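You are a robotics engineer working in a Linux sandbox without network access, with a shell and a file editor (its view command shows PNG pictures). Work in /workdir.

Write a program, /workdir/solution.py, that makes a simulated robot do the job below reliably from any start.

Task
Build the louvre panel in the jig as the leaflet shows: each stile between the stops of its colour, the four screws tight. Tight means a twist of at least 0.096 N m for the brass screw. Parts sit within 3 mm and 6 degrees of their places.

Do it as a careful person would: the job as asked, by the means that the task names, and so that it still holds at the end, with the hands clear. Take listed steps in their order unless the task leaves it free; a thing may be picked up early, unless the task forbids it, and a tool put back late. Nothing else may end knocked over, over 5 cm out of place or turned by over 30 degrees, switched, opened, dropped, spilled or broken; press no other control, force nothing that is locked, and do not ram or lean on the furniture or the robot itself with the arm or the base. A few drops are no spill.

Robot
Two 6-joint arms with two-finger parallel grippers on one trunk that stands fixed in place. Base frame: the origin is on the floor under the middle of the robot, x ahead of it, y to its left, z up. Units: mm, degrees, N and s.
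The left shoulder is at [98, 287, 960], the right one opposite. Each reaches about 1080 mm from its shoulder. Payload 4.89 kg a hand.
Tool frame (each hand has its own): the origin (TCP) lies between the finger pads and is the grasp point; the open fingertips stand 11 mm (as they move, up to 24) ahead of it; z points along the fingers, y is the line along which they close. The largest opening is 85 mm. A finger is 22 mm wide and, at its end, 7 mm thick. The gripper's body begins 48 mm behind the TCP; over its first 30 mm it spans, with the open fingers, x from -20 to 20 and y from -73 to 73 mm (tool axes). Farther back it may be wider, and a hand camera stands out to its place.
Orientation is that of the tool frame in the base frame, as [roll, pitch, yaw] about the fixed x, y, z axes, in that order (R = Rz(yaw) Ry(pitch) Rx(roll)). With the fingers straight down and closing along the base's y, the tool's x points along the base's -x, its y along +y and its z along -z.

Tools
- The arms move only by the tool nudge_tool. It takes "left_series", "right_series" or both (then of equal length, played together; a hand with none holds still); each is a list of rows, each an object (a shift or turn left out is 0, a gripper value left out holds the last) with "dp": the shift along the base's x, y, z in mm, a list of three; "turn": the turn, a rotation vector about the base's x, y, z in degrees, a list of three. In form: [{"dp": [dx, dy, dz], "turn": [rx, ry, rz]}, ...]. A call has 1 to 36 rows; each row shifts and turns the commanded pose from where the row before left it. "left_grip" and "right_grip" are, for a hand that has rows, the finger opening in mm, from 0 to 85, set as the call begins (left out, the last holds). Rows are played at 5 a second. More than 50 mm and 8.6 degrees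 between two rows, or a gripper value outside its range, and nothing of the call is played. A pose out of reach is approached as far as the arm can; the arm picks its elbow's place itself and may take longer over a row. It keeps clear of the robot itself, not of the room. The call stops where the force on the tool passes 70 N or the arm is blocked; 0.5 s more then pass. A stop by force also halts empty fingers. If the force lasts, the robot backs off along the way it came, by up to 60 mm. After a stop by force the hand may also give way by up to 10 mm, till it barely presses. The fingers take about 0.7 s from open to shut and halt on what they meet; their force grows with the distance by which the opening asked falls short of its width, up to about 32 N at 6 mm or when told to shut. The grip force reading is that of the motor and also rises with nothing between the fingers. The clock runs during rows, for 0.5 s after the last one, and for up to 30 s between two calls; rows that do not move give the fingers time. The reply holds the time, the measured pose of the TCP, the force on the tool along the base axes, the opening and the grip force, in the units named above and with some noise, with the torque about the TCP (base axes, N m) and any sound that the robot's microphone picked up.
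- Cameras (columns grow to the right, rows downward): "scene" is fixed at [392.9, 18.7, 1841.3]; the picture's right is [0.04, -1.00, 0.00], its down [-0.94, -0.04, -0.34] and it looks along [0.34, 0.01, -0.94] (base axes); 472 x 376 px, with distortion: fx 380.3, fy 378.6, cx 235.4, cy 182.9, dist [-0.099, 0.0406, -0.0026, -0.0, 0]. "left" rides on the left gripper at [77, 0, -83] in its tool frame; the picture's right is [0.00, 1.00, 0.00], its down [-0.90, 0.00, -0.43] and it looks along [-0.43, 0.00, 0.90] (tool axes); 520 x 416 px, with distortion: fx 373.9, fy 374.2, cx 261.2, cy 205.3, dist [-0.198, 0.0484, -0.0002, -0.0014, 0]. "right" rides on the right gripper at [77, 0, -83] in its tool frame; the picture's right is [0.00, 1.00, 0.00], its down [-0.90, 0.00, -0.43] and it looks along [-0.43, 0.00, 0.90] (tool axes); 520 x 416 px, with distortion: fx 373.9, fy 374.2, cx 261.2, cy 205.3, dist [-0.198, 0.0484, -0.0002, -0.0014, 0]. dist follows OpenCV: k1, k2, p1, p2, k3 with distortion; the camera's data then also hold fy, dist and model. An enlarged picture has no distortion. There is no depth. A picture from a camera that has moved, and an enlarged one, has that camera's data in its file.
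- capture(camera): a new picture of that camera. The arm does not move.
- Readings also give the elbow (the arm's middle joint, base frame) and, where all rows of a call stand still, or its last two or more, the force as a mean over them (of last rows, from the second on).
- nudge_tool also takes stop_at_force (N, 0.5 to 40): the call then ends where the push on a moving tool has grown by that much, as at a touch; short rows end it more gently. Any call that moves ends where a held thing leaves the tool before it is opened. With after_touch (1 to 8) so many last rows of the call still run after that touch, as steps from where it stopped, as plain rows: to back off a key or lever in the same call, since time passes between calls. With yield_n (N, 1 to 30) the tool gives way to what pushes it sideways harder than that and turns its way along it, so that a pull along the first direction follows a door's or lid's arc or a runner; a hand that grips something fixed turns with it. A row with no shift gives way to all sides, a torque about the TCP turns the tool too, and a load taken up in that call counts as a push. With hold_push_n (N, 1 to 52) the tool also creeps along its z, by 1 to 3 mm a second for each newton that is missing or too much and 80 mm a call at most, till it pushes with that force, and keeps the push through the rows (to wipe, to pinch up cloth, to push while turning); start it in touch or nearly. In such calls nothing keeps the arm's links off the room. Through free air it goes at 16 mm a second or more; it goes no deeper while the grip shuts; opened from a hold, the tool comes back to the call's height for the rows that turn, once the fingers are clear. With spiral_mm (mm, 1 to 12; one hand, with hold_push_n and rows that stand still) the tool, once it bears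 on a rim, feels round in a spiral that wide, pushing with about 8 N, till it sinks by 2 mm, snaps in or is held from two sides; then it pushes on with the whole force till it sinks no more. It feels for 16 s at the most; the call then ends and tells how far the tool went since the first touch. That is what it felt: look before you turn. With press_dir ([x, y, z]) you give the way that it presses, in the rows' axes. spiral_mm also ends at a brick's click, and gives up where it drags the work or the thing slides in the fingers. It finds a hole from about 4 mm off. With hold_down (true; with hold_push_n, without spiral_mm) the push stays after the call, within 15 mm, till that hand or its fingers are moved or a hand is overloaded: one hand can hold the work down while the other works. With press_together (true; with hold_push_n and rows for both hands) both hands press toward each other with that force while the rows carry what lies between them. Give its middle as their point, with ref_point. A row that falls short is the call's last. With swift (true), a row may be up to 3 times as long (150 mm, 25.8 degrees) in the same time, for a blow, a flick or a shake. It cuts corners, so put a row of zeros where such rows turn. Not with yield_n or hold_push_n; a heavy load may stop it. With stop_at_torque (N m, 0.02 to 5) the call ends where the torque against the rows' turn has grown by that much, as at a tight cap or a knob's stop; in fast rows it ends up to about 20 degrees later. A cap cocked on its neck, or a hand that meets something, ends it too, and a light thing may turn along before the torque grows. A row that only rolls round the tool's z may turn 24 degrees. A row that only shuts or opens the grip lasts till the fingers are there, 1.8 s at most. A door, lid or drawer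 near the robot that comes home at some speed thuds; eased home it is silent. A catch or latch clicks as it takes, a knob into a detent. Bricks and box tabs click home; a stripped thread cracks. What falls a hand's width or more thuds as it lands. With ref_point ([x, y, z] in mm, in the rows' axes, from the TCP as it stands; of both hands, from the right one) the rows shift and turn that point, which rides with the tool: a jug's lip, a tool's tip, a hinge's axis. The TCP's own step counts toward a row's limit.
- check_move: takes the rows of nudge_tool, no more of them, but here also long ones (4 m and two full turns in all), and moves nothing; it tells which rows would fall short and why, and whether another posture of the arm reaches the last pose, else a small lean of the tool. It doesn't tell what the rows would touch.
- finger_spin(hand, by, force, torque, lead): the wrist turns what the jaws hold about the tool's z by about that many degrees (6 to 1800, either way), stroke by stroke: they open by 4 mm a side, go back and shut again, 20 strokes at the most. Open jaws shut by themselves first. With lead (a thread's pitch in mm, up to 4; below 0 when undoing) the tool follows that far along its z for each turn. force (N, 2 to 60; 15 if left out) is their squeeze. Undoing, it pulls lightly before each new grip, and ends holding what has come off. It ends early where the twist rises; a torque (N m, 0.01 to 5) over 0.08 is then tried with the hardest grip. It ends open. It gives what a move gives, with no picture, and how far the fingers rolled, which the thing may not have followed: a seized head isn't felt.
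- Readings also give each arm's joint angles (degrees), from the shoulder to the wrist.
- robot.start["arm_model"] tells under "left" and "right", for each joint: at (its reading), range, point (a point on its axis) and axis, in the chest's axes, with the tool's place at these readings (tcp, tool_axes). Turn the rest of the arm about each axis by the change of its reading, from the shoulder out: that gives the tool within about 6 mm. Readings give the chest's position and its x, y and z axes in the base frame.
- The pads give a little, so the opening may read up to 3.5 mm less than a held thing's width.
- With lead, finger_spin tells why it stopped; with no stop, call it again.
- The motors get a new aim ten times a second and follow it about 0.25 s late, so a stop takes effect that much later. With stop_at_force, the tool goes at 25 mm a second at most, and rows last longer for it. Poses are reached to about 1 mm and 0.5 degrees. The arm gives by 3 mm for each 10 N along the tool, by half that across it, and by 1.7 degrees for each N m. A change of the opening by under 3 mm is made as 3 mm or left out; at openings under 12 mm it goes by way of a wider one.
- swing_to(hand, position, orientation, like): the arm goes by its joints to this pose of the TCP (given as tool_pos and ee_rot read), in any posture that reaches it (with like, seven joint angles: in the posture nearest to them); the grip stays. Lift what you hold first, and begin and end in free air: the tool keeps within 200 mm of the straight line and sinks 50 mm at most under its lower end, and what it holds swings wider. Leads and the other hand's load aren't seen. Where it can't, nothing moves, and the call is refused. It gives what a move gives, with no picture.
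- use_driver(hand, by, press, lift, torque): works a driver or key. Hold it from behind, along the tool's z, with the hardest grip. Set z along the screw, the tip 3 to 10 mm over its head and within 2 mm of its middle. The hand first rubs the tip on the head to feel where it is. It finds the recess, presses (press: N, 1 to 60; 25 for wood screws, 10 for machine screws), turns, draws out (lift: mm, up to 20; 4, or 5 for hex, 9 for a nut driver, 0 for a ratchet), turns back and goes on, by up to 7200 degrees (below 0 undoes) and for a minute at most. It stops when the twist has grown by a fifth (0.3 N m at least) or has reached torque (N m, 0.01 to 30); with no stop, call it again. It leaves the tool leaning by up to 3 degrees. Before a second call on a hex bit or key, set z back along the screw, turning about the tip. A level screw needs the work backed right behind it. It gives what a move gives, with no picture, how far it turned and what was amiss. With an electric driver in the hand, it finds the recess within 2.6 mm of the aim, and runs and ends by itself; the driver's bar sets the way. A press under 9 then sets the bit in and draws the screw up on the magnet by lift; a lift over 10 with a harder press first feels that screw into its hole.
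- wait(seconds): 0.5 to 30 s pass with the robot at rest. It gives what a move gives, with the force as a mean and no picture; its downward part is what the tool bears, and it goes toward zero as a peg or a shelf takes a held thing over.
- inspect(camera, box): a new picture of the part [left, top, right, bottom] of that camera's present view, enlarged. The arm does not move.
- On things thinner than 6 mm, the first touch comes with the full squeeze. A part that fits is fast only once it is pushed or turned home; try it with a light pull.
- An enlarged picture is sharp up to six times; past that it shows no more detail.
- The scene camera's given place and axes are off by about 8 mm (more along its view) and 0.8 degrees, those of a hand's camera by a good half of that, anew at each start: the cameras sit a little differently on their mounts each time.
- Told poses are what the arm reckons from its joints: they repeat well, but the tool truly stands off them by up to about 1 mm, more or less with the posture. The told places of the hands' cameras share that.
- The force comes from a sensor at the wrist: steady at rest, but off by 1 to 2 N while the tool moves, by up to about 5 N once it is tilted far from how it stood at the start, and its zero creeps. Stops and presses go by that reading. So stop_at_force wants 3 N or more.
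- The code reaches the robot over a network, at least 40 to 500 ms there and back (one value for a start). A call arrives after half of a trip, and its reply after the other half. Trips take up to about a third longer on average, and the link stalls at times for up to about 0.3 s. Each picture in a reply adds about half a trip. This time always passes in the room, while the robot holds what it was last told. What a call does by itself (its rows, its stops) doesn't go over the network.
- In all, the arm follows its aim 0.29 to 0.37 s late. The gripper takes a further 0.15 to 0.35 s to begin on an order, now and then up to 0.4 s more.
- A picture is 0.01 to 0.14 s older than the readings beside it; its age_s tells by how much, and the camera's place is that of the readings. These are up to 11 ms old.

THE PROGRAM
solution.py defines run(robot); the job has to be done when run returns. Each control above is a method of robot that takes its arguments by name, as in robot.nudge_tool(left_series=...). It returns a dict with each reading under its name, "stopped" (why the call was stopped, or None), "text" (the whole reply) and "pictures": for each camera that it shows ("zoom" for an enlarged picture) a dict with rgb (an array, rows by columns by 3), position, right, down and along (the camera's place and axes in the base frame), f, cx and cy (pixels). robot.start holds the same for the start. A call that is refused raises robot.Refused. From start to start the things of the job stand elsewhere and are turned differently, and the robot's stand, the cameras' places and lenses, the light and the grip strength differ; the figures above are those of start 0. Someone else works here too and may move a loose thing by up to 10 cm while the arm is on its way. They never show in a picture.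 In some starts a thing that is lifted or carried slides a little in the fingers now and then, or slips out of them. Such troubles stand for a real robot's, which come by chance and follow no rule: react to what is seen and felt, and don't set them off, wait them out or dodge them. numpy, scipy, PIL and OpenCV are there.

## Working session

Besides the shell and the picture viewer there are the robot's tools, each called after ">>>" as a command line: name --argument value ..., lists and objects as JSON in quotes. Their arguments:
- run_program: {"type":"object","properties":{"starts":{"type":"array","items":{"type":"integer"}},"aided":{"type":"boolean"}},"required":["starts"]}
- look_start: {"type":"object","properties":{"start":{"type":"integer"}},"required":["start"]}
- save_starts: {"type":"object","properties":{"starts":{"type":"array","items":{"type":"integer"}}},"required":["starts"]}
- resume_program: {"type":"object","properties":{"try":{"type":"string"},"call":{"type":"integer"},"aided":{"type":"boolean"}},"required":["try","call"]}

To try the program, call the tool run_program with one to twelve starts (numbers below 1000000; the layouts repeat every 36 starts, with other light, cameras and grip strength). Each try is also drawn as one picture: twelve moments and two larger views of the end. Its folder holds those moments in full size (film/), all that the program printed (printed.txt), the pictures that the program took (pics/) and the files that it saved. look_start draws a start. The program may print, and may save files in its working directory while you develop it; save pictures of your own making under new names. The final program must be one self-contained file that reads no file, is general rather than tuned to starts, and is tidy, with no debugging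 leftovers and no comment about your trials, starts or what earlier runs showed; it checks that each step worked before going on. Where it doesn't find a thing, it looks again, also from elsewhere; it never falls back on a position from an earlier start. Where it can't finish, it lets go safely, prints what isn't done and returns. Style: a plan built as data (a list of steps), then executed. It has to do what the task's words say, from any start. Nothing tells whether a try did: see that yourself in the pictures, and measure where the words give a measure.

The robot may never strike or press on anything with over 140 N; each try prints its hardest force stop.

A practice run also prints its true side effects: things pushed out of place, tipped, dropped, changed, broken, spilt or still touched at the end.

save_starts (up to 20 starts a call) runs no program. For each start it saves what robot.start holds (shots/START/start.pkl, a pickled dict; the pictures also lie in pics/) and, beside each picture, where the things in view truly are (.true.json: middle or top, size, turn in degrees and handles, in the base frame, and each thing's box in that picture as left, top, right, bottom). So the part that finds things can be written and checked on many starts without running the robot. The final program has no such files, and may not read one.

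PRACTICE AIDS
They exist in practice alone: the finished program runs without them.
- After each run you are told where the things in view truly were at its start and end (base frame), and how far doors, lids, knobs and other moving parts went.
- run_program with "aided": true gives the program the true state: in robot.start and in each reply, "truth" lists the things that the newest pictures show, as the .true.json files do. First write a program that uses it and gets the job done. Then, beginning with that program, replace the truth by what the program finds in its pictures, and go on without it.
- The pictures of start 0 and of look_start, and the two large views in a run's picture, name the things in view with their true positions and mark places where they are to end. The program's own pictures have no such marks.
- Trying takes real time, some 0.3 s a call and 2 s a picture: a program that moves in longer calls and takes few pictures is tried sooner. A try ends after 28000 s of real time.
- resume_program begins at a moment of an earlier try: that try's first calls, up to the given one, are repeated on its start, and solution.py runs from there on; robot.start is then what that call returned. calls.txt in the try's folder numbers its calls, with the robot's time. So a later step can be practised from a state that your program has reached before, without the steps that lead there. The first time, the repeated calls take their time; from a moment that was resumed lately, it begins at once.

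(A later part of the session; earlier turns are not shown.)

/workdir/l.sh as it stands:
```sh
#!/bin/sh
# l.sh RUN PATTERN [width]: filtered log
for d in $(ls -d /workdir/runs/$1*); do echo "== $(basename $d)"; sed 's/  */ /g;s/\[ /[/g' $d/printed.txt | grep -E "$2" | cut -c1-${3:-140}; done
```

>>> run_program --starts '[301,305,307,308,309,310,312,313,314,315,316,317]' --aided true

```text
start 301: the program ran to its end; ended at 1799 s after 981 calls; force stops 0; side effects: none; picture: runs/063_start301/film.png
truly, at the start (base frame, mm): red-tipped stile middle [819.0, -215.0, 758.0], turned -7.0 degrees; louvre rail middle [813.0, -477.0, 758.0], turned -103.0 degrees; cover bead middle [840.0, -345.0, 752.0], turned -6.0 degrees; blue-tipped stile middle [783.0, -277.0, 758.0], turned 0.0 degrees; louvre rail middle [779.0, -628.0, 758.0], turned -41.0 degrees; cover bead middle [783.0, -404.0, 754.0], turned 0.0 degrees; louvre slat middle [726.0, 366.0, 767.0], turned 90.0 degrees; louvre slat middle [723.0, 334.0, 767.0], turned 90.0 degrees; louvre slat middle [721.0, 303.0, 767.0], turned 90.0 degrees; louvre slat middle [719.0, 271.0, 767.0], turned 90.0 degrees; louvre slat middle [716.0, 239.0, 767.0], turned 90.0 degrees; louvre slat middle [714.0, 207.0, 767.0], turned 90.0 degrees; brass screw middle [887.0, 368.0, 756.0], turned -80.0 degrees; brass screw middle [896.0, 319.0, 756.0], turned -80.0 degrees; brass screw middle [905.0, 270.0, 756.0], turned -80.0 degrees; brass screw middle [914.0, 220.0, 756.0], turned -80.0 degrees
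truly, at the end (base frame, mm): red-tipped stile middle [688.0, -1.0, 770.0], turned -90.0 degrees; louvre rail middle [778.0, -121.0, 770.0], turned 90.0 degrees; cover bead middle [689.0, 0.0, 792.0], turned -90.0 degrees; blue-tipped stile middle [868.0, -1.0, 770.0], turned -90.0 degrees; louvre rail middle [779.0, 119.0, 770.0], turned -90.0 degrees; cover bead middle [867.0, -1.0, 792.0], turned 90.0 degrees; louvre slat middle [778.0, -48.0, 771.0], turned -90.0 degrees; louvre slat middle [778.0, 16.0, 771.0], turned -90.0 degrees; louvre slat middle [778.0, 48.0, 771.0], turned -90.0 degrees; louvre slat middle [778.0, 80.0, 771.0], turned -90.0 degrees; louvre slat middle [778.0, -80.0, 771.0], turned -90.0 degrees; louvre slat middle [778.0, -16.0, 771.0], turned -90.0 degrees; brass screw middle [683.0, -70.0, 788.0], turned -161.0 degrees; brass screw middle [873.0, -71.0, 788.0], turned -173.0 degrees; cross screwdriver middle [722.0, 510.0, 841.0], turned -25.0 degrees; electric cross screwdriver middle [800.0, 476.0, 899.0], turned -24.0 degrees
truly, parts that move: way bar (green end pushed in: it drives in; red: o slides from -5 (shut) to 5 (open) mm: 5 at the start, 5 to 5 on the way, 5 at the end; electric cross screwdriver shaft turns from 0 (shut) to 360 (open) degrees: -7771.5 at the start, -7771.5 to -7771.5 on the way, -7771.5 at the end

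start 305: the program ran to its end; ended at 2318 s after 1150 calls; force stops 0; side effects: none; picture: runs/063_start305/film.png
truly, at the start (base frame, mm): red-tipped stile middle [774.0, -264.0, 758.0], turned -7.0 degrees; louvre rail middle [798.0, -526.0, 758.0], turned -96.0 degrees; cover bead middle [845.0, -396.0, 754.0], turned 176.0 degrees; blue-tipped stile middle [783.0, -327.0, 758.0], turned 0.0 degrees; louvre rail middle [784.0, -597.0, 758.0], turned -102.0 degrees; cover bead middle [814.0, -448.0, 754.0], turned -5.0 degrees; louvre slat middle [739.0, 320.0, 767.0], turned 124.0 degrees; louvre slat middle [740.0, 288.0, 767.0], turned 124.0 degrees; louvre slat middle [741.0, 256.0, 767.0], turned 0.0 degrees; louvre slat middle [742.0, 224.0, 767.0], turned 124.0 degrees; louvre slat middle [743.0, 192.0, 767.0], turned 0.0 degrees; louvre slat middle [744.0, 160.0, 767.0], turned 124.0 degrees; brass screw middle [926.0, 392.0, 743.0], turned -40.0 degrees; brass screw middle [921.0, 246.0, 756.0], turned -84.0 degrees; brass screw middle [926.0, 197.0, 756.0], turned -84.0 degrees; brass screw middle [950.0, 19.0, 743.0], turned -33.0 degrees
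truly, at the end (base frame, mm): red-tipped stile middle [688.0, -50.0, 770.0], turned -90.0 degrees; louvre rail middle [778.0, 70.0, 770.0], turned 90.0 degrees; cover bead middle [688.0, -50.0, 792.0], turned -90.0 degrees; blue-tipped stile middle [868.0, -50.0, 770.0], turned -90.0 degrees; louvre rail middle [778.0, -170.0, 770.0], turned 90.0 degrees; cover bead middle [868.0, -51.0, 792.0], turned 90.0 degrees; louvre slat middle [778.0, -2.0, 771.0], turned -90.0 degrees; louvre slat middle [778.0, -34.0, 771.0], turned -90.0 degrees; louvre slat middle [778.0, 30.0, 771.0], turned -90.0 degrees; louvre slat middle [778.0, -66.0, 771.0], turned -90.0 degrees; louvre slat middle [778.0, -130.0, 771.0], turned -90.0 degrees; louvre slat middle [778.0, -98.0, 771.0], turned -90.0 degrees; brass screw middle [873.0, 20.0, 788.0], turned 134.0 degrees; brass screw middle [683.0, -120.0, 788.0], turned 67.0 degrees; cross screwdriver middle [688.0, 437.0, 841.0], turned 10.0 degrees; electric cross screwdriver middle [772.0, 452.0, 899.0], turned 10.0 degrees
truly, parts that move: way bar (green end pushed in: it drives in; red: o slides from -5 (shut) to 5 (open) mm: 5 at the start, 5 to 5 on the way, 5 at the end; electric cross screwdriver shaft turns from 0 (shut) to 360 (open) degrees: -1943.6 at the start, -7744.9 to -1943.6 on the way, -7744.9 at the end

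start 307: the program ran to its end; ended at 2367 s after 1178 calls; force stops 0; side effects: none; picture: runs/063_start307/film.png
truly, at the start (base frame, mm): red-tipped stile middle [852.0, -211.0, 758.0], turned -4.0 degrees; louvre rail middle [824.0, -491.0, 758.0], turned -90.0 degrees; cover bead middle [837.0, -352.0, 754.0], turned 3.0 degrees; blue-tipped stile middle [837.0, -287.0, 758.0], turned 1.0 degrees; louvre rail middle [843.0, -589.0, 758.0], turned -93.0 degrees; cover bead middle [841.0, -413.0, 754.0], turned 3.0 degrees; louvre slat middle [795.0, 401.0, 767.0], turned 0.0 degrees; louvre slat middle [790.0, 369.0, 767.0], turned 0.0 degrees; louvre slat middle [786.0, 337.0, 767.0], turned 0.0 degrees; louvre slat middle [781.0, 305.0, 767.0], turned 0.0 degrees; louvre slat middle [777.0, 274.0, 767.0], turned 0.0 degrees; louvre slat middle [772.0, 242.0, 767.0], turned 0.0 degrees; brass screw middle [1044.0, 402.0, 743.0], turned 163.0 degrees; cross screwdriver middle [741.0, 508.0, 841.0], turned 10.0 degrees; electric cross screwdriver middle [823.0, 521.0, 899.0], turned 10.0 degrees; way bar (green end pushed in: it drives in; red: o middle [824.0, 517.0, 848.0], slid to 5.0 (shut -5.0, open 5.0)
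truly, at the end (base frame, mm): red-tipped stile middle [738.0, 0.0, 770.0], turned -90.0 degrees; louvre rail middle [828.0, 120.0, 770.0], turned -90.0 degrees; cover bead middle [918.0, 0.0, 792.0], turned 90.0 degrees; blue-tipped stile middle [918.0, 0.0, 770.0], turned -90.0 degrees; louvre rail middle [828.0, -120.0, 770.0], turned -90.0 degrees; cover bead middle [738.0, 0.0, 792.0], turned -90.0 degrees; louvre slat middle [828.0, -48.0, 771.0], turned -90.0 degrees; louvre slat middle [828.0, -16.0, 771.0], turned -90.0 degrees; louvre slat middle [828.0, -80.0, 771.0], turned -90.0 degrees; louvre slat middle [828.0, 48.0, 771.0], turned -90.0 degrees; louvre slat middle [828.0, 80.0, 771.0], turned -90.0 degrees; louvre slat middle [828.0, 16.0, 771.0], turned -90.0 degrees; brass screw middle [733.0, -70.0, 788.0], turned -160.0 degrees; cross screwdriver middle [741.0, 508.0, 841.0], turned 10.0 degrees; electric cross screwdriver middle [822.0, 520.0, 899.0], turned 11.0 degrees; way bar (green end pushed in: it drives in; red: o middle [824.0, 516.0, 848.0], slid to 5.0 (shut -5.0, open 5.0)
truly, parts that move: way bar (green end pushed in: it drives in; red: o slides from -5 (shut) to 5 (open) mm: 5 at the start, 5 to 5 on the way, 5 at the end; electric cross screwdriver shaft turns from 0 (shut) to 360 (open) degrees: -0 at the start, -7773.2 to -0 on the way, -7773.2 at the end

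start 308: the program ran to its end; ended at 1365 s after 746 calls; force stops 0; side effects: none; picture: runs/063_start308/film.png
truly, at the start (base frame, mm): red-tipped stile middle [828.0, -305.0, 758.0], turned 4.0 degrees; louvre rail middle [782.0, -583.0, 758.0], turned -94.0 degrees; cover bead middle [833.0, -444.0, 754.0], turned 3.0 degrees; blue-tipped stile middle [840.0, -376.0, 758.0], turned -2.0 degrees; louvre rail middle [857.0, -705.0, 758.0], turned 175.0 degrees; cover bead middle [836.0, -506.0, 754.0], turned 3.0 degrees; louvre slat middle [765.0, 262.0, 767.0], turned 90.0 degrees; louvre slat middle [765.0, 230.0, 767.0], turned 90.0 degrees; louvre slat middle [764.0, 198.0, 767.0], turned 90.0 degrees; louvre slat middle [764.0, 166.0, 767.0], turned 90.0 degrees; louvre slat middle [763.0, 134.0, 767.0], turned 90.0 degrees; louvre slat middle [763.0, 102.0, 767.0], turned 90.0 degrees; brass screw middle [1034.0, 274.0, 743.0], turned 93.0 degrees; brass screw middle [962.0, 225.0, 756.0], turned -102.0 degrees; brass screw middle [951.0, 176.0, 756.0], turned -102.0 degrees; brass screw middle [940.0, 127.0, 756.0], turned -102.0 degrees
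truly, at the end (base frame, mm): red-tipped stile middle [738.0, -100.0, 770.0], turned -90.0 degrees; louvre rail middle [827.0, 20.0, 770.0], turned 90.0 degrees; cover bead middle [738.0, -100.0, 792.0], turned -90.0 degrees; blue-tipped stile middle [918.0, -101.0, 770.0], turned -90.0 degrees; louvre rail middle [828.0, -220.0, 770.0], turned 90.0 degrees; cover bead middle [917.0, -102.0, 792.0], turned 90.0 degrees; louvre slat middle [827.0, -148.0, 771.0], turned -90.0 degrees; louvre slat middle [828.0, -84.0, 771.0], turned -90.0 degrees; louvre slat middle [828.0, -20.0, 771.0], turned -90.0 degrees; louvre slat middle [828.0, -52.0, 771.0], turned -90.0 degrees; louvre slat middle [827.0, -180.0, 771.0], turned -90.0 degrees; louvre slat middle [828.0, -116.0, 771.0], turned -90.0 degrees; brass screw middle [733.0, -30.0, 799.0], turned 102.0 degrees; brass screw middle [733.0, -170.0, 799.0], turned -176.0 degrees; brass screw middle [923.0, -31.0, 799.0], turned -149.0 degrees; slat comb middle [764.0, 181.0, 751.0], turned -91.0 degrees
truly, parts that move: electric cross screwdriver shaft turns from 0 (shut) to 360 (open) degrees: -0 at the start, -0 to -0 on the way, -0 at the end

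start 309: the program ran to its end; ended at 1860 s after 956 calls; force stops 0; side effects: none; picture: runs/063_start309/film.png
truly, at the start (base frame, mm): red-tipped stile middle [825.0, -330.0, 758.0], turned 0.0 degrees; louvre rail middle [803.0, -562.0, 758.0], turned -87.0 degrees; cover bead middle [914.0, -426.0, 753.0], turned 0.0 degrees; blue-tipped stile middle [833.0, -377.0, 758.0], turned 0.0 degrees; louvre rail middle [764.0, -658.0, 758.0], turned -90.0 degrees; cover bead middle [833.0, -504.0, 754.0], turned 0.0 degrees; louvre slat middle [788.0, 274.0, 767.0], turned -37.0 degrees; louvre slat middle [784.0, 242.0, 767.0], turned -37.0 degrees; louvre slat middle [780.0, 210.0, 767.0], turned -37.0 degrees; louvre slat middle [775.0, 178.0, 767.0], turned -37.0 degrees; louvre slat middle [771.0, 147.0, 767.0], turned -37.0 degrees; louvre slat middle [767.0, 115.0, 767.0], turned -37.0 degrees; brass screw middle [976.0, 384.0, 743.0], turned 153.0 degrees; brass screw middle [929.0, 226.0, 756.0], turned -86.0 degrees; brass screw middle [932.0, 176.0, 756.0], turned -86.0 degrees; brass screw middle [935.0, 126.0, 756.0], turned -86.0 degrees
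truly, at the end (base frame, mm): red-tipped stile middle [738.0, -100.0, 770.0], turned -90.0 degrees; louvre rail middle [829.0, 20.0, 770.0], turned -90.0 degrees; cover bead middle [918.0, -100.0, 792.0], turned 90.0 degrees; blue-tipped stile middle [918.0, -100.0, 770.0], turned -90.0 degrees; louvre rail middle [828.0, -220.0, 770.0], turned -90.0 degrees; cover bead middle [739.0, -101.0, 792.0], turned -90.0 degrees; louvre slat middle [828.0, -116.0, 771.0], turned -90.0 degrees; louvre slat middle [828.0, -84.0, 771.0], turned -90.0 degrees; louvre slat middle [828.0, -52.0, 771.0], turned -90.0 degrees; louvre slat middle [828.0, -20.0, 771.0], turned -90.0 degrees; louvre slat middle [828.0, -148.0, 771.0], turned -90.0 degrees; louvre slat middle [828.0, -180.0, 771.0], turned -90.0 degrees; brass screw middle [733.0, -30.0, 788.0], turned 92.0 degrees; brass screw middle [733.0, -170.0, 788.0], turned 119.0 degrees; cross screwdriver middle [750.0, 385.0, 841.0], turned 12.0 degrees; electric cross screwdriver middle [832.0, 401.0, 899.0], turned 13.0 degrees
truly, parts that move: way bar (green end pushed in: it drives in; red: o slides from -5 (shut) to 5 (open) mm: 5 at the start, 5 to 5 on the way, 5 at the end; electric cross screwdriver shaft turns from 0 (shut) to 360 (open) degrees: -3988.9 at the start, -7892.6 to -3988.9 on the way, -7892.5 at the end

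start 310: the program ran to its end; ended at 1968 s after 1089 calls; force stops 0; side effects: none; picture: runs/063_start310/film.png
truly, at the start (base frame, mm): red-tipped stile middle [771.0, -312.0, 758.0], turned 4.0 degrees; louvre rail middle [873.0, -640.0, 758.0], turned 20.0 degrees; cover bead middle [799.0, -168.0, 756.0], turned 179.0 degrees; blue-tipped stile middle [844.0, -382.0, 758.0], turned 0.0 degrees; louvre rail middle [705.0, -710.0, 758.0], turned -5.0 degrees; cover bead middle [919.0, -490.0, 752.0], turned -175.0 degrees; louvre slat middle [725.0, 293.0, 767.0], turned 0.0 degrees; louvre slat middle [728.0, 261.0, 767.0], turned 0.0 degrees; louvre slat middle [731.0, 230.0, 767.0], turned 0.0 degrees; louvre slat middle [734.0, 198.0, 767.0], turned 0.0 degrees; louvre slat middle [737.0, 166.0, 767.0], turned 0.0 degrees; louvre slat middle [740.0, 134.0, 767.0], turned 0.0 degrees; brass screw middle [893.0, 286.0, 756.0], turned -81.0 degrees; brass screw middle [901.0, 237.0, 756.0], turned -81.0 degrees; brass screw middle [917.0, 138.0, 756.0], turned -81.0 degrees; cross screwdriver middle [803.0, 421.0, 841.0], turned -2.0 degrees
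truly, at the end (base frame, mm): red-tipped stile middle [688.0, -100.0, 770.0], turned -90.0 degrees; louvre rail middle [778.0, 20.0, 770.0], turned -90.0 degrees; cover bead middle [868.0, -100.0, 792.0], turned 90.0 degrees; blue-tipped stile middle [868.0, -100.0, 770.0], turned -90.0 degrees; louvre rail middle [778.0, -220.0, 770.0], turned -90.0 degrees; cover bead middle [688.0, -100.0, 792.0], turned -90.0 degrees; louvre slat middle [778.0, -148.0, 771.0], turned -90.0 degrees; louvre slat middle [778.0, -84.0, 771.0], turned -90.0 degrees; louvre slat middle [778.0, -116.0, 771.0], turned -90.0 degrees; louvre slat middle [778.0, -20.0, 771.0], turned -90.0 degrees; louvre slat middle [778.0, -52.0, 771.0], turned -90.0 degrees; louvre slat middle [777.0, -180.0, 771.0], turned -90.0 degrees; brass screw middle [873.0, -170.0, 788.0], turned 150.0 degrees; brass screw middle [683.0, -170.0, 788.0], turned 158.0 degrees; cross screwdriver middle [803.0, 421.0, 841.0], turned -2.0 degrees; electric cross screwdriver middle [888.0, 418.0, 899.0], turned -3.0 degrees
truly, parts that move: way bar (green end pushed in: it drives in; red: o slides from -5 (shut) to 5 (open) mm: 5 at the start, 5 to 5 on the way, 5 at the end; electric cross screwdriver shaft turns from 0 (shut) to 360 (open) degrees: -15972.7 at the start, -19806.3 to -15972.7 on the way, -19806.3 at the end

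start 312: the program ran to its end; ended at 1476 s after 715 calls; force stops 0; side effects: none; picture: runs/063_start312/film.png
truly, at the start (base frame, mm): red-tipped stile middle [829.0, -271.0, 758.0], turned -3.0 degrees; louvre rail middle [765.0, -527.0, 758.0], turned -92.0 degrees; cover bead middle [823.0, -392.0, 754.0], turned 2.0 degrees; blue-tipped stile middle [846.0, -329.0, 758.0], turned 2.0 degrees; louvre rail middle [905.0, -585.0, 758.0], turned -88.0 degrees; cover bead middle [861.0, -471.0, 754.0], turned -178.0 degrees; louvre slat middle [757.0, 338.0, 767.0], turned 0.0 degrees; louvre slat middle [760.0, 306.0, 767.0], turned 0.0 degrees; louvre slat middle [762.0, 274.0, 767.0], turned 0.0 degrees; louvre slat middle [764.0, 242.0, 767.0], turned 0.0 degrees; louvre slat middle [767.0, 210.0, 767.0], turned 0.0 degrees; louvre slat middle [769.0, 178.0, 767.0], turned 0.0 degrees; brass screw middle [909.0, 370.0, 756.0], turned -78.0 degrees; brass screw middle [920.0, 321.0, 756.0], turned -78.0 degrees; brass screw middle [931.0, 272.0, 756.0], turned -78.0 degrees; brass screw middle [941.0, 223.0, 756.0], turned -78.0 degrees
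truly, at the end (base frame, mm): red-tipped stile middle [738.0, -51.0, 770.0], turned -90.0 degrees; louvre rail middle [828.0, 70.0, 770.0], turned -90.0 degrees; cover bead middle [918.0, -49.0, 792.0], turned 90.0 degrees; blue-tipped stile middle [918.0, -50.0, 770.0], turned -90.0 degrees; louvre rail middle [828.0, -170.0, 770.0], turned -90.0 degrees; cover bead middle [738.0, -50.0, 792.0], turned -90.0 degrees; louvre slat middle [828.0, -34.0, 771.0], turned -90.0 degrees; louvre slat middle [828.0, 30.0, 771.0], turned -90.0 degrees; louvre slat middle [828.0, -98.0, 771.0], turned -90.0 degrees; louvre slat middle [828.0, -2.0, 771.0], turned -90.0 degrees; louvre slat middle [828.0, -66.0, 771.0], turned -90.0 degrees; louvre slat middle [828.0, -130.0, 771.0], turned -90.0 degrees; brass screw middle [733.0, 19.0, 799.0], turned -90.0 degrees; brass screw middle [733.0, -121.0, 799.0], turned -123.0 degrees; slat comb middle [763.0, 259.0, 751.0], turned -86.0 degrees; screw block middle [925.0, 296.0, 747.0], turned -78.0 degrees
truly, parts that move: way bar (green end pushed in: it drives in; red: o slides from -5 (shut) to 5 (open) mm: 5 at the start, 5 to 5 on the way, 5 at the end

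start 313: the program ran to its end; ended at 1743 s after 918 calls; force stops 0; side effects: none; picture: runs/063_start313/film.png
truly, at the start (base frame, mm): red-tipped stile middle [841.0, -165.0, 758.0], turned -4.0 degrees; louvre rail middle [829.0, -441.0, 758.0], turned -90.0 degrees; cover bead middle [833.0, -296.0, 754.0], turned 4.0 degrees; blue-tipped stile middle [832.0, -221.0, 758.0], turned 1.0 degrees; louvre rail middle [780.0, -572.0, 758.0], turned 152.0 degrees; cover bead middle [837.0, -358.0, 754.0], turned 4.0 degrees; louvre slat middle [794.0, 435.0, 767.0], turned -90.0 degrees; louvre slat middle [788.0, 403.0, 767.0], turned -90.0 degrees; louvre slat middle [781.0, 372.0, 767.0], turned -90.0 degrees; louvre slat middle [774.0, 341.0, 767.0], turned -90.0 degrees; louvre slat middle [767.0, 310.0, 767.0], turned -90.0 degrees; louvre slat middle [761.0, 278.0, 767.0], turned -90.0 degrees; brass screw middle [962.0, 402.0, 756.0], turned -93.0 degrees; brass screw middle [960.0, 352.0, 756.0], turned -93.0 degrees; brass screw middle [957.0, 303.0, 756.0], turned -93.0 degrees; cross screwdriver middle [750.0, 586.0, 841.0], turned -18.0 degrees
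truly, at the end (base frame, mm): red-tipped stile middle [738.0, 50.0, 770.0], turned -90.0 degrees; louvre rail middle [829.0, 169.0, 770.0], turned 90.0 degrees; cover bead middle [918.0, 49.0, 792.0], turned 90.0 degrees; blue-tipped stile middle [918.0, 49.0, 770.0], turned -90.0 degrees; louvre rail middle [827.0, -71.0, 770.0], turned 90.0 degrees; cover bead middle [739.0, 50.0, 792.0], turned -90.0 degrees; louvre slat middle [828.0, 34.0, 771.0], turned -90.0 degrees; louvre slat middle [828.0, 66.0, 771.0], turned -90.0 degrees; louvre slat middle [828.0, 2.0, 771.0], turned -90.0 degrees; louvre slat middle [828.0, 130.0, 771.0], turned -90.0 degrees; louvre slat middle [828.0, 98.0, 771.0], turned -90.0 degrees; louvre slat middle [828.0, -30.0, 771.0], turned -90.0 degrees; brass screw middle [733.0, -20.0, 788.0], turned -175.0 degrees; cross screwdriver middle [750.0, 586.0, 841.0], turned -18.0 degrees; electric cross screwdriver middle [831.0, 559.0, 899.0], turned -17.0 degrees; way bar (green end pushed in: it drives in; red: o middle [829.0, 555.0, 848.0], slid to 5.0 (shut -5.0, open 5.0)
truly, parts that move: way bar (green end pushed in: it drives in; red: o slides from -5 (shut) to 5 (open) mm: 5 at the start, 5 to 5 on the way, 5 at the end; electric cross screwdriver shaft turns from 0 (shut) to 360 (open) degrees: -1902.6 at the start, -7818 to -1902.6 on the way, -7818 at the end

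start 314: the program ran to its end; ended at 1877 s after 1019 calls; force stops 0; side effects: none; picture: runs/063_start314/film.png
truly, at the start (base frame, mm): red-tipped stile middle [811.0, -276.0, 758.0], turned -2.0 degrees; louvre rail middle [852.0, -561.0, 758.0], turned 97.0 degrees; cover bead middle [833.0, -397.0, 754.0], turned 6.0 degrees; blue-tipped stile middle [829.0, -334.0, 758.0], turned 0.0 degrees; louvre rail middle [886.0, -633.0, 758.0], turned -79.0 degrees; cover bead middle [798.0, -462.0, 754.0], turned 3.0 degrees; louvre slat middle [730.0, 321.0, 767.0], turned 90.0 degrees; louvre slat middle [729.0, 289.0, 767.0], turned 90.0 degrees; louvre slat middle [727.0, 257.0, 767.0], turned 90.0 degrees; louvre slat middle [726.0, 225.0, 767.0], turned 90.0 degrees; louvre slat middle [724.0, 193.0, 767.0], turned 90.0 degrees; louvre slat middle [723.0, 161.0, 767.0], turned 90.0 degrees; brass screw middle [872.0, 337.0, 756.0], turned -85.0 degrees; brass screw middle [876.0, 287.0, 756.0], turned -85.0 degrees; brass screw middle [881.0, 237.0, 756.0], turned -85.0 degrees; brass screw middle [885.0, 187.0, 756.0], turned -85.0 degrees
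truly, at the end (base frame, mm): red-tipped stile middle [688.0, -50.0, 770.0], turned -90.0 degrees; louvre rail middle [778.0, 70.0, 770.0], turned 90.0 degrees; cover bead middle [688.0, -50.0, 792.0], turned -90.0 degrees; blue-tipped stile middle [868.0, -50.0, 770.0], turned -90.0 degrees; louvre rail middle [778.0, -170.0, 770.0], turned -90.0 degrees; cover bead middle [868.0, -50.0, 792.0], turned 90.0 degrees; louvre slat middle [778.0, -130.0, 771.0], turned -90.0 degrees; louvre slat middle [778.0, -98.0, 771.0], turned -90.0 degrees; louvre slat middle [778.0, 30.0, 771.0], turned -90.0 degrees; louvre slat middle [778.0, -2.0, 771.0], turned -90.0 degrees; louvre slat middle [778.0, -34.0, 771.0], turned -90.0 degrees; louvre slat middle [778.0, -66.0, 771.0], turned -90.0 degrees; brass screw middle [683.0, -120.0, 788.0], turned -179.0 degrees; brass screw middle [873.0, 20.0, 788.0], turned 178.0 degrees; cross screwdriver middle [718.0, 468.0, 841.0], turned -20.0 degrees; electric cross screwdriver middle [798.0, 437.0, 899.0], turned -20.0 degrees
truly, parts that move: way bar (green end pushed in: it drives in; red: o slides from -5 (shut) to 5 (open) mm: 5 at the start, 5 to 5 on the way, 5 at the end; electric cross screwdriver shaft turns from 0 (shut) to 360 (open) degrees: -3946.1 at the start, -7908.8 to -3946.1 on the way, -7908.8 at the end

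start 315: the program ran to its end; ended at 1647 s after 910 calls; force stops 0; side effects: none; picture: runs/063_start315/film.png
truly, at the start (base frame, mm): red-tipped stile middle [856.0, -282.0, 758.0], turned -4.0 degrees; louvre rail middle [790.0, -545.0, 758.0], turned -83.0 degrees; cover bead middle [780.0, -397.0, 754.0], turned 1.0 degrees; blue-tipped stile middle [839.0, -343.0, 758.0], turned -179.0 degrees; louvre rail middle [689.0, -679.0, 758.0], turned 29.0 degrees; cover bead middle [825.0, -463.0, 751.0], turned 6.0 degrees; louvre slat middle [714.0, 317.0, 767.0], turned -180.0 degrees; louvre slat middle [714.0, 285.0, 767.0], turned -180.0 degrees; louvre slat middle [714.0, 253.0, 767.0], turned -180.0 degrees; louvre slat middle [713.0, 221.0, 767.0], turned -180.0 degrees; louvre slat middle [713.0, 189.0, 767.0], turned -180.0 degrees; louvre slat middle [713.0, 157.0, 767.0], turned -180.0 degrees; brass screw middle [952.0, 392.0, 743.0], turned 64.0 degrees; brass screw middle [896.0, 267.0, 756.0], turned -104.0 degrees; brass screw middle [884.0, 219.0, 756.0], turned -104.0 degrees; brass screw middle [872.0, 170.0, 756.0], turned -104.0 degrees
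truly, at the end (base frame, mm): red-tipped stile middle [688.0, -50.0, 770.0], turned -90.0 degrees; louvre rail middle [778.0, 70.0, 770.0], turned -90.0 degrees; cover bead middle [868.0, -49.0, 792.0], turned 90.0 degrees; blue-tipped stile middle [868.0, -50.0, 770.0], turned -90.0 degrees; louvre rail middle [778.0, -170.0, 770.0], turned -90.0 degrees; cover bead middle [688.0, -50.0, 792.0], turned -90.0 degrees; louvre slat middle [778.0, -34.0, 771.0], turned -90.0 degrees; louvre slat middle [778.0, -98.0, 771.0], turned -90.0 degrees; louvre slat middle [778.0, 30.0, 771.0], turned -90.0 degrees; louvre slat middle [778.0, -2.0, 771.0], turned -90.0 degrees; louvre slat middle [778.0, -130.0, 771.0], turned -90.0 degrees; louvre slat middle [778.0, -66.0, 771.0], turned -90.0 degrees; brass screw middle [683.0, -120.0, 788.0], turned 83.0 degrees; brass screw middle [873.0, 20.0, 788.0], turned 130.0 degrees; cross screwdriver middle [694.0, 444.0, 841.0], turned 21.0 degrees; electric cross screwdriver middle [772.0, 477.0, 899.0], turned 22.0 degrees
truly, parts that move: way bar (green end pushed in: it drives in; red: o slides from -5 (shut) to 5 (open) mm: 5 at the start, 5 to 5 on the way, 5 at the end; electric cross screwdriver shaft turns from 0 (shut) to 360 (open) degrees: -4176.5 at the start, -11958.3 to -4176.5 on the way, -11958.3 at the end

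start 316: the program ran to its end; ended at 1771 s after 839 calls; force stops 0; side effects: none; picture: runs/063_start316/film.png
truly, at the start (base frame, mm): red-tipped stile middle [764.0, -273.0, 758.0], turned -1.0 degrees; louvre rail middle [779.0, -536.0, 758.0], turned -86.0 degrees; cover bead middle [776.0, -388.0, 754.0], turned -6.0 degrees; blue-tipped stile middle [827.0, -322.0, 758.0], turned 0.0 degrees; louvre rail middle [838.0, -627.0, 758.0], turned -93.0 degrees; cover bead middle [769.0, -450.0, 754.0], turned -6.0 degrees; louvre slat middle [718.0, 341.0, 767.0], turned 14.0 degrees; louvre slat middle [723.0, 309.0, 767.0], turned 14.0 degrees; louvre slat middle [727.0, 278.0, 767.0], turned 90.0 degrees; louvre slat middle [732.0, 246.0, 767.0], turned 14.0 degrees; louvre slat middle [736.0, 214.0, 767.0], turned 27.0 degrees; louvre slat middle [741.0, 183.0, 767.0], turned 90.0 degrees; brass screw middle [882.0, 361.0, 743.0], turned 137.0 degrees; brass screw middle [918.0, 247.0, 756.0], turned -82.0 degrees; brass screw middle [924.0, 198.0, 756.0], turned -82.0 degrees; brass screw middle [931.0, 148.0, 756.0], turned -82.0 degrees
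truly, at the end (base frame, mm): red-tipped stile middle [688.0, -50.0, 770.0], turned -90.0 degrees; louvre rail middle [779.0, 69.0, 770.0], turned -90.0 degrees; cover bead middle [868.0, -51.0, 792.0], turned 90.0 degrees; blue-tipped stile middle [868.0, -51.0, 770.0], turned -90.0 degrees; louvre rail middle [777.0, -170.0, 770.0], turned 90.0 degrees; cover bead middle [688.0, -50.0, 792.0], turned -90.0 degrees; louvre slat middle [777.0, -130.0, 771.0], turned -90.0 degrees; louvre slat middle [778.0, -2.0, 771.0], turned -90.0 degrees; louvre slat middle [778.0, -34.0, 771.0], turned -90.0 degrees; louvre slat middle [778.0, 30.0, 771.0], turned -90.0 degrees; louvre slat middle [778.0, -66.0, 771.0], turned -90.0 degrees; louvre slat middle [778.0, -98.0, 771.0], turned -90.0 degrees; brass screw middle [683.0, -120.0, 788.0], turned -158.0 degrees; brass screw middle [873.0, 19.0, 788.0], turned 142.0 degrees; cross screwdriver middle [718.0, 424.0, 841.0], turned 1.0 degrees; electric cross screwdriver middle [802.0, 426.0, 899.0], turned 1.0 degrees
truly, parts that move: way bar (green end pushed in: it drives in; red: o slides from -5 (shut) to 5 (open) mm: 5 at the start, 5 to 5 on the way, 5 at the end; electric cross screwdriver shaft turns from 0 (shut) to 360 (open) degrees: -7713.4 at the start, -7713.4 to -7713.4 on the way, -7713.4 at the end

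start 317: the program ran to its end; ended at 1842 s after 955 calls; force stops 0; side effects: none; picture: runs/063_start317/film.png
truly, at the start (base frame, mm): red-tipped stile middle [763.0, -267.0, 758.0], turned -176.0 degrees; louvre rail middle [713.0, -529.0, 758.0], turned 95.0 degrees; cover bead middle [757.0, -399.0, 754.0], turned -2.0 degrees; blue-tipped stile middle [791.0, -336.0, 758.0], turned 2.0 degrees; louvre rail middle [800.0, -626.0, 758.0], turned 119.0 degrees; cover bead middle [754.0, -461.0, 754.0], turned -2.0 degrees; louvre slat middle [713.0, 326.0, 767.0], turned 0.0 degrees; louvre slat middle [715.0, 294.0, 767.0], turned 0.0 degrees; louvre slat middle [716.0, 262.0, 767.0], turned 0.0 degrees; louvre slat middle [718.0, 230.0, 767.0], turned 0.0 degrees; louvre slat middle [719.0, 198.0, 767.0], turned 0.0 degrees; louvre slat middle [720.0, 166.0, 767.0], turned 0.0 degrees; brass screw middle [894.0, 282.0, 743.0], turned 15.0 degrees; brass screw middle [954.0, 287.0, 756.0], turned -88.0 degrees; brass screw middle [955.0, 237.0, 756.0], turned -88.0 degrees; brass screw middle [957.0, 187.0, 756.0], turned -88.0 degrees
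truly, at the end (base frame, mm): red-tipped stile middle [688.0, -50.0, 770.0], turned -90.0 degrees; louvre rail middle [778.0, 70.0, 770.0], turned 90.0 degrees; cover bead middle [867.0, -50.0, 792.0], turned 90.0 degrees; blue-tipped stile middle [868.0, -50.0, 770.0], turned -90.0 degrees; louvre rail middle [777.0, -170.0, 770.0], turned 90.0 degrees; cover bead middle [688.0, -50.0, 792.0], turned -90.0 degrees; louvre slat middle [778.0, -66.0, 771.0], turned -90.0 degrees; louvre slat middle [778.0, -130.0, 771.0], turned -90.0 degrees; louvre slat middle [778.0, -2.0, 771.0], turned -90.0 degrees; louvre slat middle [778.0, 30.0, 771.0], turned -90.0 degrees; louvre slat middle [778.0, -98.0, 771.0], turned -90.0 degrees; louvre slat middle [778.0, -34.0, 771.0], turned -90.0 degrees; brass screw middle [683.0, -120.0, 788.0], turned 98.0 degrees; brass screw middle [873.0, 20.0, 788.0], turned 175.0 degrees; cross screwdriver middle [700.0, 461.0, 841.0], turned -27.0 degrees; electric cross screwdriver middle [777.0, 421.0, 899.0], turned -27.0 degrees
truly, parts that move: way bar (green end pushed in: it drives in; red: o slides from -5 (shut) to 5 (open) mm: 5 at the start, 5 to 5 on the way, 5 at the end; electric cross screwdriver shaft turns from 0 (shut) to 360 (open) degrees: -0 at the start, -7719.2 to -0 on the way, -7719.2 at the end
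```

```bash
cd /workdir; ./l.sh 063 'ALL DONE|TROUBLE|FAILED|Error|HUNT|LEANT|STOP|SWEEP|PROPPED|TURN|PUSH|straightened' 170
```

```text
== 063_start301
[80 138] STOP nudge_tool stopped in row 3 (right hand): the held thing left the tool; the commanded pose is now the measured one
[82 140] TROUBLE lay the red stile the red stile has slipped out of the right hand None None
[103 171] HUNT red stile [818.44 -214.58 770. ] <[822.7 -194.1 755.8] r[-89.9 -0. -0.3]>
[116 197] TURN -1.00 <[758.2 -0.1 842. ] r[-45. 0. -0.]> <[34.8 0. 23.7] r[180. 0. 180.]>
[150 267] HUNT red stile [778.21 -19.81 770. ] <[777.8 -19.9 770.5] r[-0.2 0. 90. ]>
[673 1253] TROUBLE stand screw 2 in its hole something else came up with the screw 2 None None
[761 1389] STOP nudge_tool stopped in row 11 (left hand): the held thing left the tool; the commanded pose is now the measured one
[763 1391] TROUBLE stand screw 4 in its hole the screw 4 has slipped out of the left hand None None
[787 1432] PROPPED 3 12.32 2.29 12.32 2.29 <[722.7 152.8 755. ] r[-1.8 83. 60. ]>
[981 1799] ALL DONE
== 063_start305
[77 136] TROUBLE lay the red stile the red stile does not show where it was None None
[234 447] STOP nudge_tool stopped in row 5 (left hand): the held thing left the tool; the commanded pose is now the measured one
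[236 449] TROUBLE slide in slat 1 the slat 1 has slipped out of the left hand None None
[261 492] HUNT slat 1 [714.56 254.4 770. ] <[714.7 254.8 766.8] r[0.4 0.2 1.8]>
[781 1480] straightened 5.00 <[730.1 -14.2 813.6] r[-180. 0. -90.]> [2.2 1.8 0.6] [-21.74 0.17 0.83 0.3 0.2 -0.25]
[852 1635] straightened 5.00 <[826.1 -86.3 813.6] r[-180. 0. -90.]> [-0.6 0.8 0.1] [21.32 -0.65 0.93 0. 0.3 -0.25]
[866 1671] straightened 9.00 <[826.1 -86.3 813.6] r[-180. 0. -90.]> [-1.9 0.6 0.5] [21.32 -0.75 1.43 -0. 0.3 0.15]
[880 1707] straightened 13.00 <[826.1 -86.3 813.6] r[-180. 0. -90.]> [-0.5 0.8 0.1] [16.82 -0.35 0.13 0. 0.5 0.05]
[895 1744] straightened 5.00 <[826.1 -14.3 813.6] r[-180. 0. -90.]> [-2.6 1.8 1. ] [21.06 -0.15 0.63 0.3 -0.1 -0.15]
[906 1777] straightened 9.00 <[826.1 -14.3 813.6] r[-180. 0. -90.]> [-3.7 0.3 1.4] [21.16 0.15 0.43 0.3 -0.2 0.15]
[917 1809] straightened 13.00 <[826.1 -14.3 813.6] r[-180. 0. -90.]> [-4. 0.1 1.7] [21.26 0.55 0.63 0.2 -0.1 -0.05]
[934 1848] straightened 5.00 <[730.1 -86.2 813.6] r[-180. 0. -90.]> [-0.1 0.9 0.5] [-17.08 -0.33 -0.07 -0. -0.1 0.05]
[945 1881] straightened 9.00 <[730.1 -86.2 813.6] r[-180. 0. -90.]> [0.2 0.5 0.9] [-21.48 0.17 0.43 -0.3 0.3 0.35]
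[957 1914] straightened 13.00 <[730.1 -86.2 813.6] r[-180. 0. -90.]> [0.1 0.6 0. ] [-21.28 0.07 0.53 0.3 -0. -0.15]
[975 1955] straightened 5.00 <[730.1 -14.2 813.6] r[-180. 0. -90.]> [0. 0.8 0.2] [-17.44 -0.23 0.83 0.1 -0.3 0.15]
[987 1988] straightened 9.00 <[730.1 -14.2 813.6] r[-180. 0. -90.]> [0.1 0.9 0. ] [-21.64 0.07 0.73 0.1 0.1 0.05]
[1001 2024] straightened 13.00 <[730.1 -14.2 813.6] r[-180. 0. -90.]> [2.7 1.4 0.3] [-21.84 0.07 0.73 -0.1 0. -0.05]
[1150 2318] ALL DONE
== 063_start307
[177 363] STOP nudge_tool stopped in row 29 (right hand): the held thing left the tool; the commanded pose is now the measured one
[179 365] TROUBLE fit the right rail the rail 2 has slipped out of the right hand None None
[200 398] HUNT rail 2 [857.26 -201.44 770. ] <[856.9 -201. 759.1] r[0.3 0.3 -15.2]>
[282 543] TROUBLE fit the right rail the rail 2 does not go down into its place None None
[385 733] TROUBLE fit the right rail the rail 2 does not go down into its place None None
[411 783] HUNT rail 2 [829.67 -22.48 770. ] <[829.2 -22.5 769.8] r[-0.7 0. -89.8]>
[905 1800] straightened 5.00 <[872.4 31.8 815.4] r[-169.5 6. -89.5]> [-3.3 0. 1.1] [22.22 0.01 0.46 -0.07 -0.12 0.1 ]
[1178 2367] ALL DONE
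== 063_start308
[673 1234] PROPPED 3 17.40 2.78 17.40 2.78 <[887.7 182.9 743.2] r[-4.6 83. 75. ]>
[725 1348] TROUBLE line up the bead at screw 1 the left hand finds no place to go to None None
[728 1351] TROUBLE line up the bead at screw 1 the left hand finds no place to go to None None
[731 1353] TROUBLE line up the bead at screw 1 the left hand finds no place to go to None None
[734 1355] TROUBLE line up the bead at screw 1 the left hand finds no place to go to None None
[737 1358] TROUBLE line up the bead at screw 1 the left hand finds no place to go to None None
[740 1360] TROUBLE line up the bead at screw 1 the left hand finds no place to go to None None
[743 1362] TROUBLE line up the bead at screw 1 the left hand finds no place to go to None None
[746 1365] TROUBLE line up the bead at screw 1 the left hand finds no place to go to None None
[746 1365] FAILED 19 line up the bead at screw 1
== 063_start309
[652 1250] straightened 5.00 <[873.1 -65.4 814.6] r[-174.8 3. -89.9]> [0.2 -0.4 -0.3] [20.99 0.18 0.36 0.3 0.13 0.08]
[777 1499] PROPPED 3 13.11 2.45 13.11 2.45 <[787.1 329.5 743.4] r[0.3 83. -90. ]>
[956 1860] ALL DONE
== 063_start310
[85 138] TROUBLE clear the jig the bead 1 does not show where it was None None
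[468 852] TROUBLE slide in slat 5 something else came up with the slat 5 None None
[739 1334] straightened 5.00 <[730.3 -64.9 813.6] r[-180. 0. -90.1]> [1.8 -2.3 0.8] [-21.69 -0.34 1.23 -0.1 -0.3 -0.22]
[760 1376] PROPPED 3 -3.14 1.36 -0.71 1.28 <[910.5 187.9 767.9] r[3.8 21.5 -48.1]>
[782 1406] TROUBLE stand screw 4 in its hole no screw is to be seen None None
[825 1471] TROUBLE stand screw 4 in its hole no screw is to be seen None None
[881 1562] straightened 5.00 <[730.2 -136.9 813.6] r[-180. 0. -90.1]> [0.5 -1.6 -1. ] [-16.99 0.26 1.23 0.2 -0.1 -0.22]
[894 1594] straightened 9.00 <[730.2 -136.9 813.6] r[-180. 0. -90.1]> [0.3 -1.6 -1.7] [-17.39 0.26 2.03 -0.1 -0.9 0.08]
[907 1627] straightened 13.00 <[730.2 -136.9 813.6] r[-180. 0. -90.1]> [-0.4 -1.3 -1.7] [-17.79 0.06 3.03 -0.1 -1.1 -0.02]
[962 1727] TROUBLE tighten screw 1 the screw has not been driven home None None
[1089 1968] ALL DONE
== 063_start312
[694 1451] TROUBLE line up the bead at screw 1 the left hand finds no place to go to None None
[697 1454] TROUBLE line up the bead at screw 1 the left hand finds no place to go to None None
[700 1458] TROUBLE line up the bead at screw 1 the left hand finds no place to go to None None
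[703 1461] TROUBLE line up the bead at screw 1 the left hand finds no place to go to None None
[706 1465] TROUBLE line up the bead at screw 1 the left hand finds no place to go to None None
[709 1468] TROUBLE line up the bead at screw 1 the left hand finds no place to go to None None
[712 1472] TROUBLE line up the bead at screw 1 the left hand finds no place to go to None None
[715 1475] TROUBLE line up the bead at screw 1 the left hand finds no place to go to None None
[715 1475] FAILED 19 line up the bead at screw 1
== 063_start313
[606 1138] straightened 5.00 <[870.5 82.3 815.8] r[-166. 7.9 -89.1]> [-1.3 -0.4 1.4] [21.76 0.32 0.07 -0.22 0.11 -0.11]
[620 1175] straightened 9.00 <[870.5 82.3 815.8] r[-166. 7.9 -89.1]> [-1.8 0.1 1.5] [21.86 0.32 0.37 0.28 0.11 -0.01]
[722 1362] PROPPED 3 13.35 2.44 15.46 2.73 <[888.3 269.3 745.2] r[-3.5 78.2 47. ]>
[918 1743] ALL DONE
== 063_start314
[77 128] TROUBLE lay the red stile the red stile does not show where it was None None
[192 338] STOP nudge_tool stopped in row 7 (right hand): the held thing left the tool; the commanded pose is now the measured one
[194 340] TROUBLE fit the right rail the rail 2 has slipped out of the right hand None None
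[215 370] HUNT rail 2 [888.83 -545.2 770. ] <[888.7 -544.9 758.7] r[0.1 0.3 9.5]>
[403 720] TROUBLE slide in slat 4 the slat 4 does not show where it was None None
[522 942] TROUBLE slide in slat 6 the slat 6 does not show where it was None None
[601 1088] STOP nudge_tool stopped in row 16 (right hand): the held thing left the tool; the commanded pose is now the measured one
[603 1090] TROUBLE lay the far bead the bead 1 has slipped out of the right hand None None
[624 1120] HUNT bead 1 [875.46 -82.24 770. ] <[886. -120.5 791.7] r[19.2 12.1 58.6]>
[637 1146] STOP nudge_tool stopped in row 3 (right hand): the held thing left the tool; the commanded pose is now the measured one
[639 1148] TROUBLE lay the far bead the bead 1 has slipped out of the right hand None None
[660 1178] HUNT bead 1 [886.17 -120.88 770. ] <[886. -120.7 791.7] r[20.5 12.8 58.9]>
[856 1526] straightened 5.00 <[729.8 -14.2 813.6] r[-180. 0. -90.]> [1.4 -0.8 0.1] [-21.08 0.54 0.33 0.1 -0.1 -0.29]
[867 1561] straightened 9.00 <[729.8 -14.2 813.6] r[-180. 0. -90.]> [0.5 -0.4 0.4] [-21.18 0.24 0.23 -0.1 0. 0.01]
[878 1597] straightened 13.00 <[729.8 -14.2 813.6] r[-180. 0. -90.]> [0.3 0.2 0.6] [-21.28 0.04 0.43 -0. -0.2 -0.09]
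[1019 1877] ALL DONE
== 063_start315
[673 1207] LEANT the left forearm leant on something, up to 52 N <[958.4 310.7 772.5] r[-178.9 -5.7 -105.3]>
[674 1209] LEANT the left forearm leant on something, up to 53 N <[958. 311. 772.5] r[-178.9 -5.8 -104.8]>
[675 1210] LEANT the left forearm leant on something, up to 52 N <[954.8 312.1 819. ] r[-179.8 -6.1 -104.7]>
[741 1333] TROUBLE tighten screw 1 the electric driver is not where it was None None
[761 1359] TROUBLE tighten screw 1 the driver does not show where it was None None
[910 1647] ALL DONE
== 063_start316
[839 1770] ALL DONE
== 063_start317
[415 792] STOP nudge_tool stopped in row 3 (left hand): the held thing left the tool; the commanded pose is now the measured one
[417 794] TROUBLE slide in slat 5 the slat 5 has slipped out of the left hand None None
[442 837] HUNT slat 5 [716.33 198.92 770. ] <[716.9 198.6 767. ] r[0.1 0.1 2.7]>
[532 993] STOP nudge_tool stopped in row 3 (left hand): the held thing left the tool; the commanded pose is now the measured one
[534 994] TROUBLE slide in slat 6 the slat 6 has slipped out of the left hand None None
[559 1038] HUNT slat 6 [710.2 292.81 770. ] <[710.3 294.4 767.3] r[0.3 0.1 2.8]>
[803 1514] straightened 5.00 <[730.1 -14.1 813.6] r[180. 0. -90.]> [3.9 0.1 3.5] [-21.61 0.86 1.13 -0. -0.3 -0.11]
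[816 1552] straightened 9.00 <[730.1 -14.1 813.6] r[180. 0. -90.]> [1. -0.2 3.4] [-21.31 0.76 0.83 0. 0.2 -0.21]
[955 1842] ALL DONE
```

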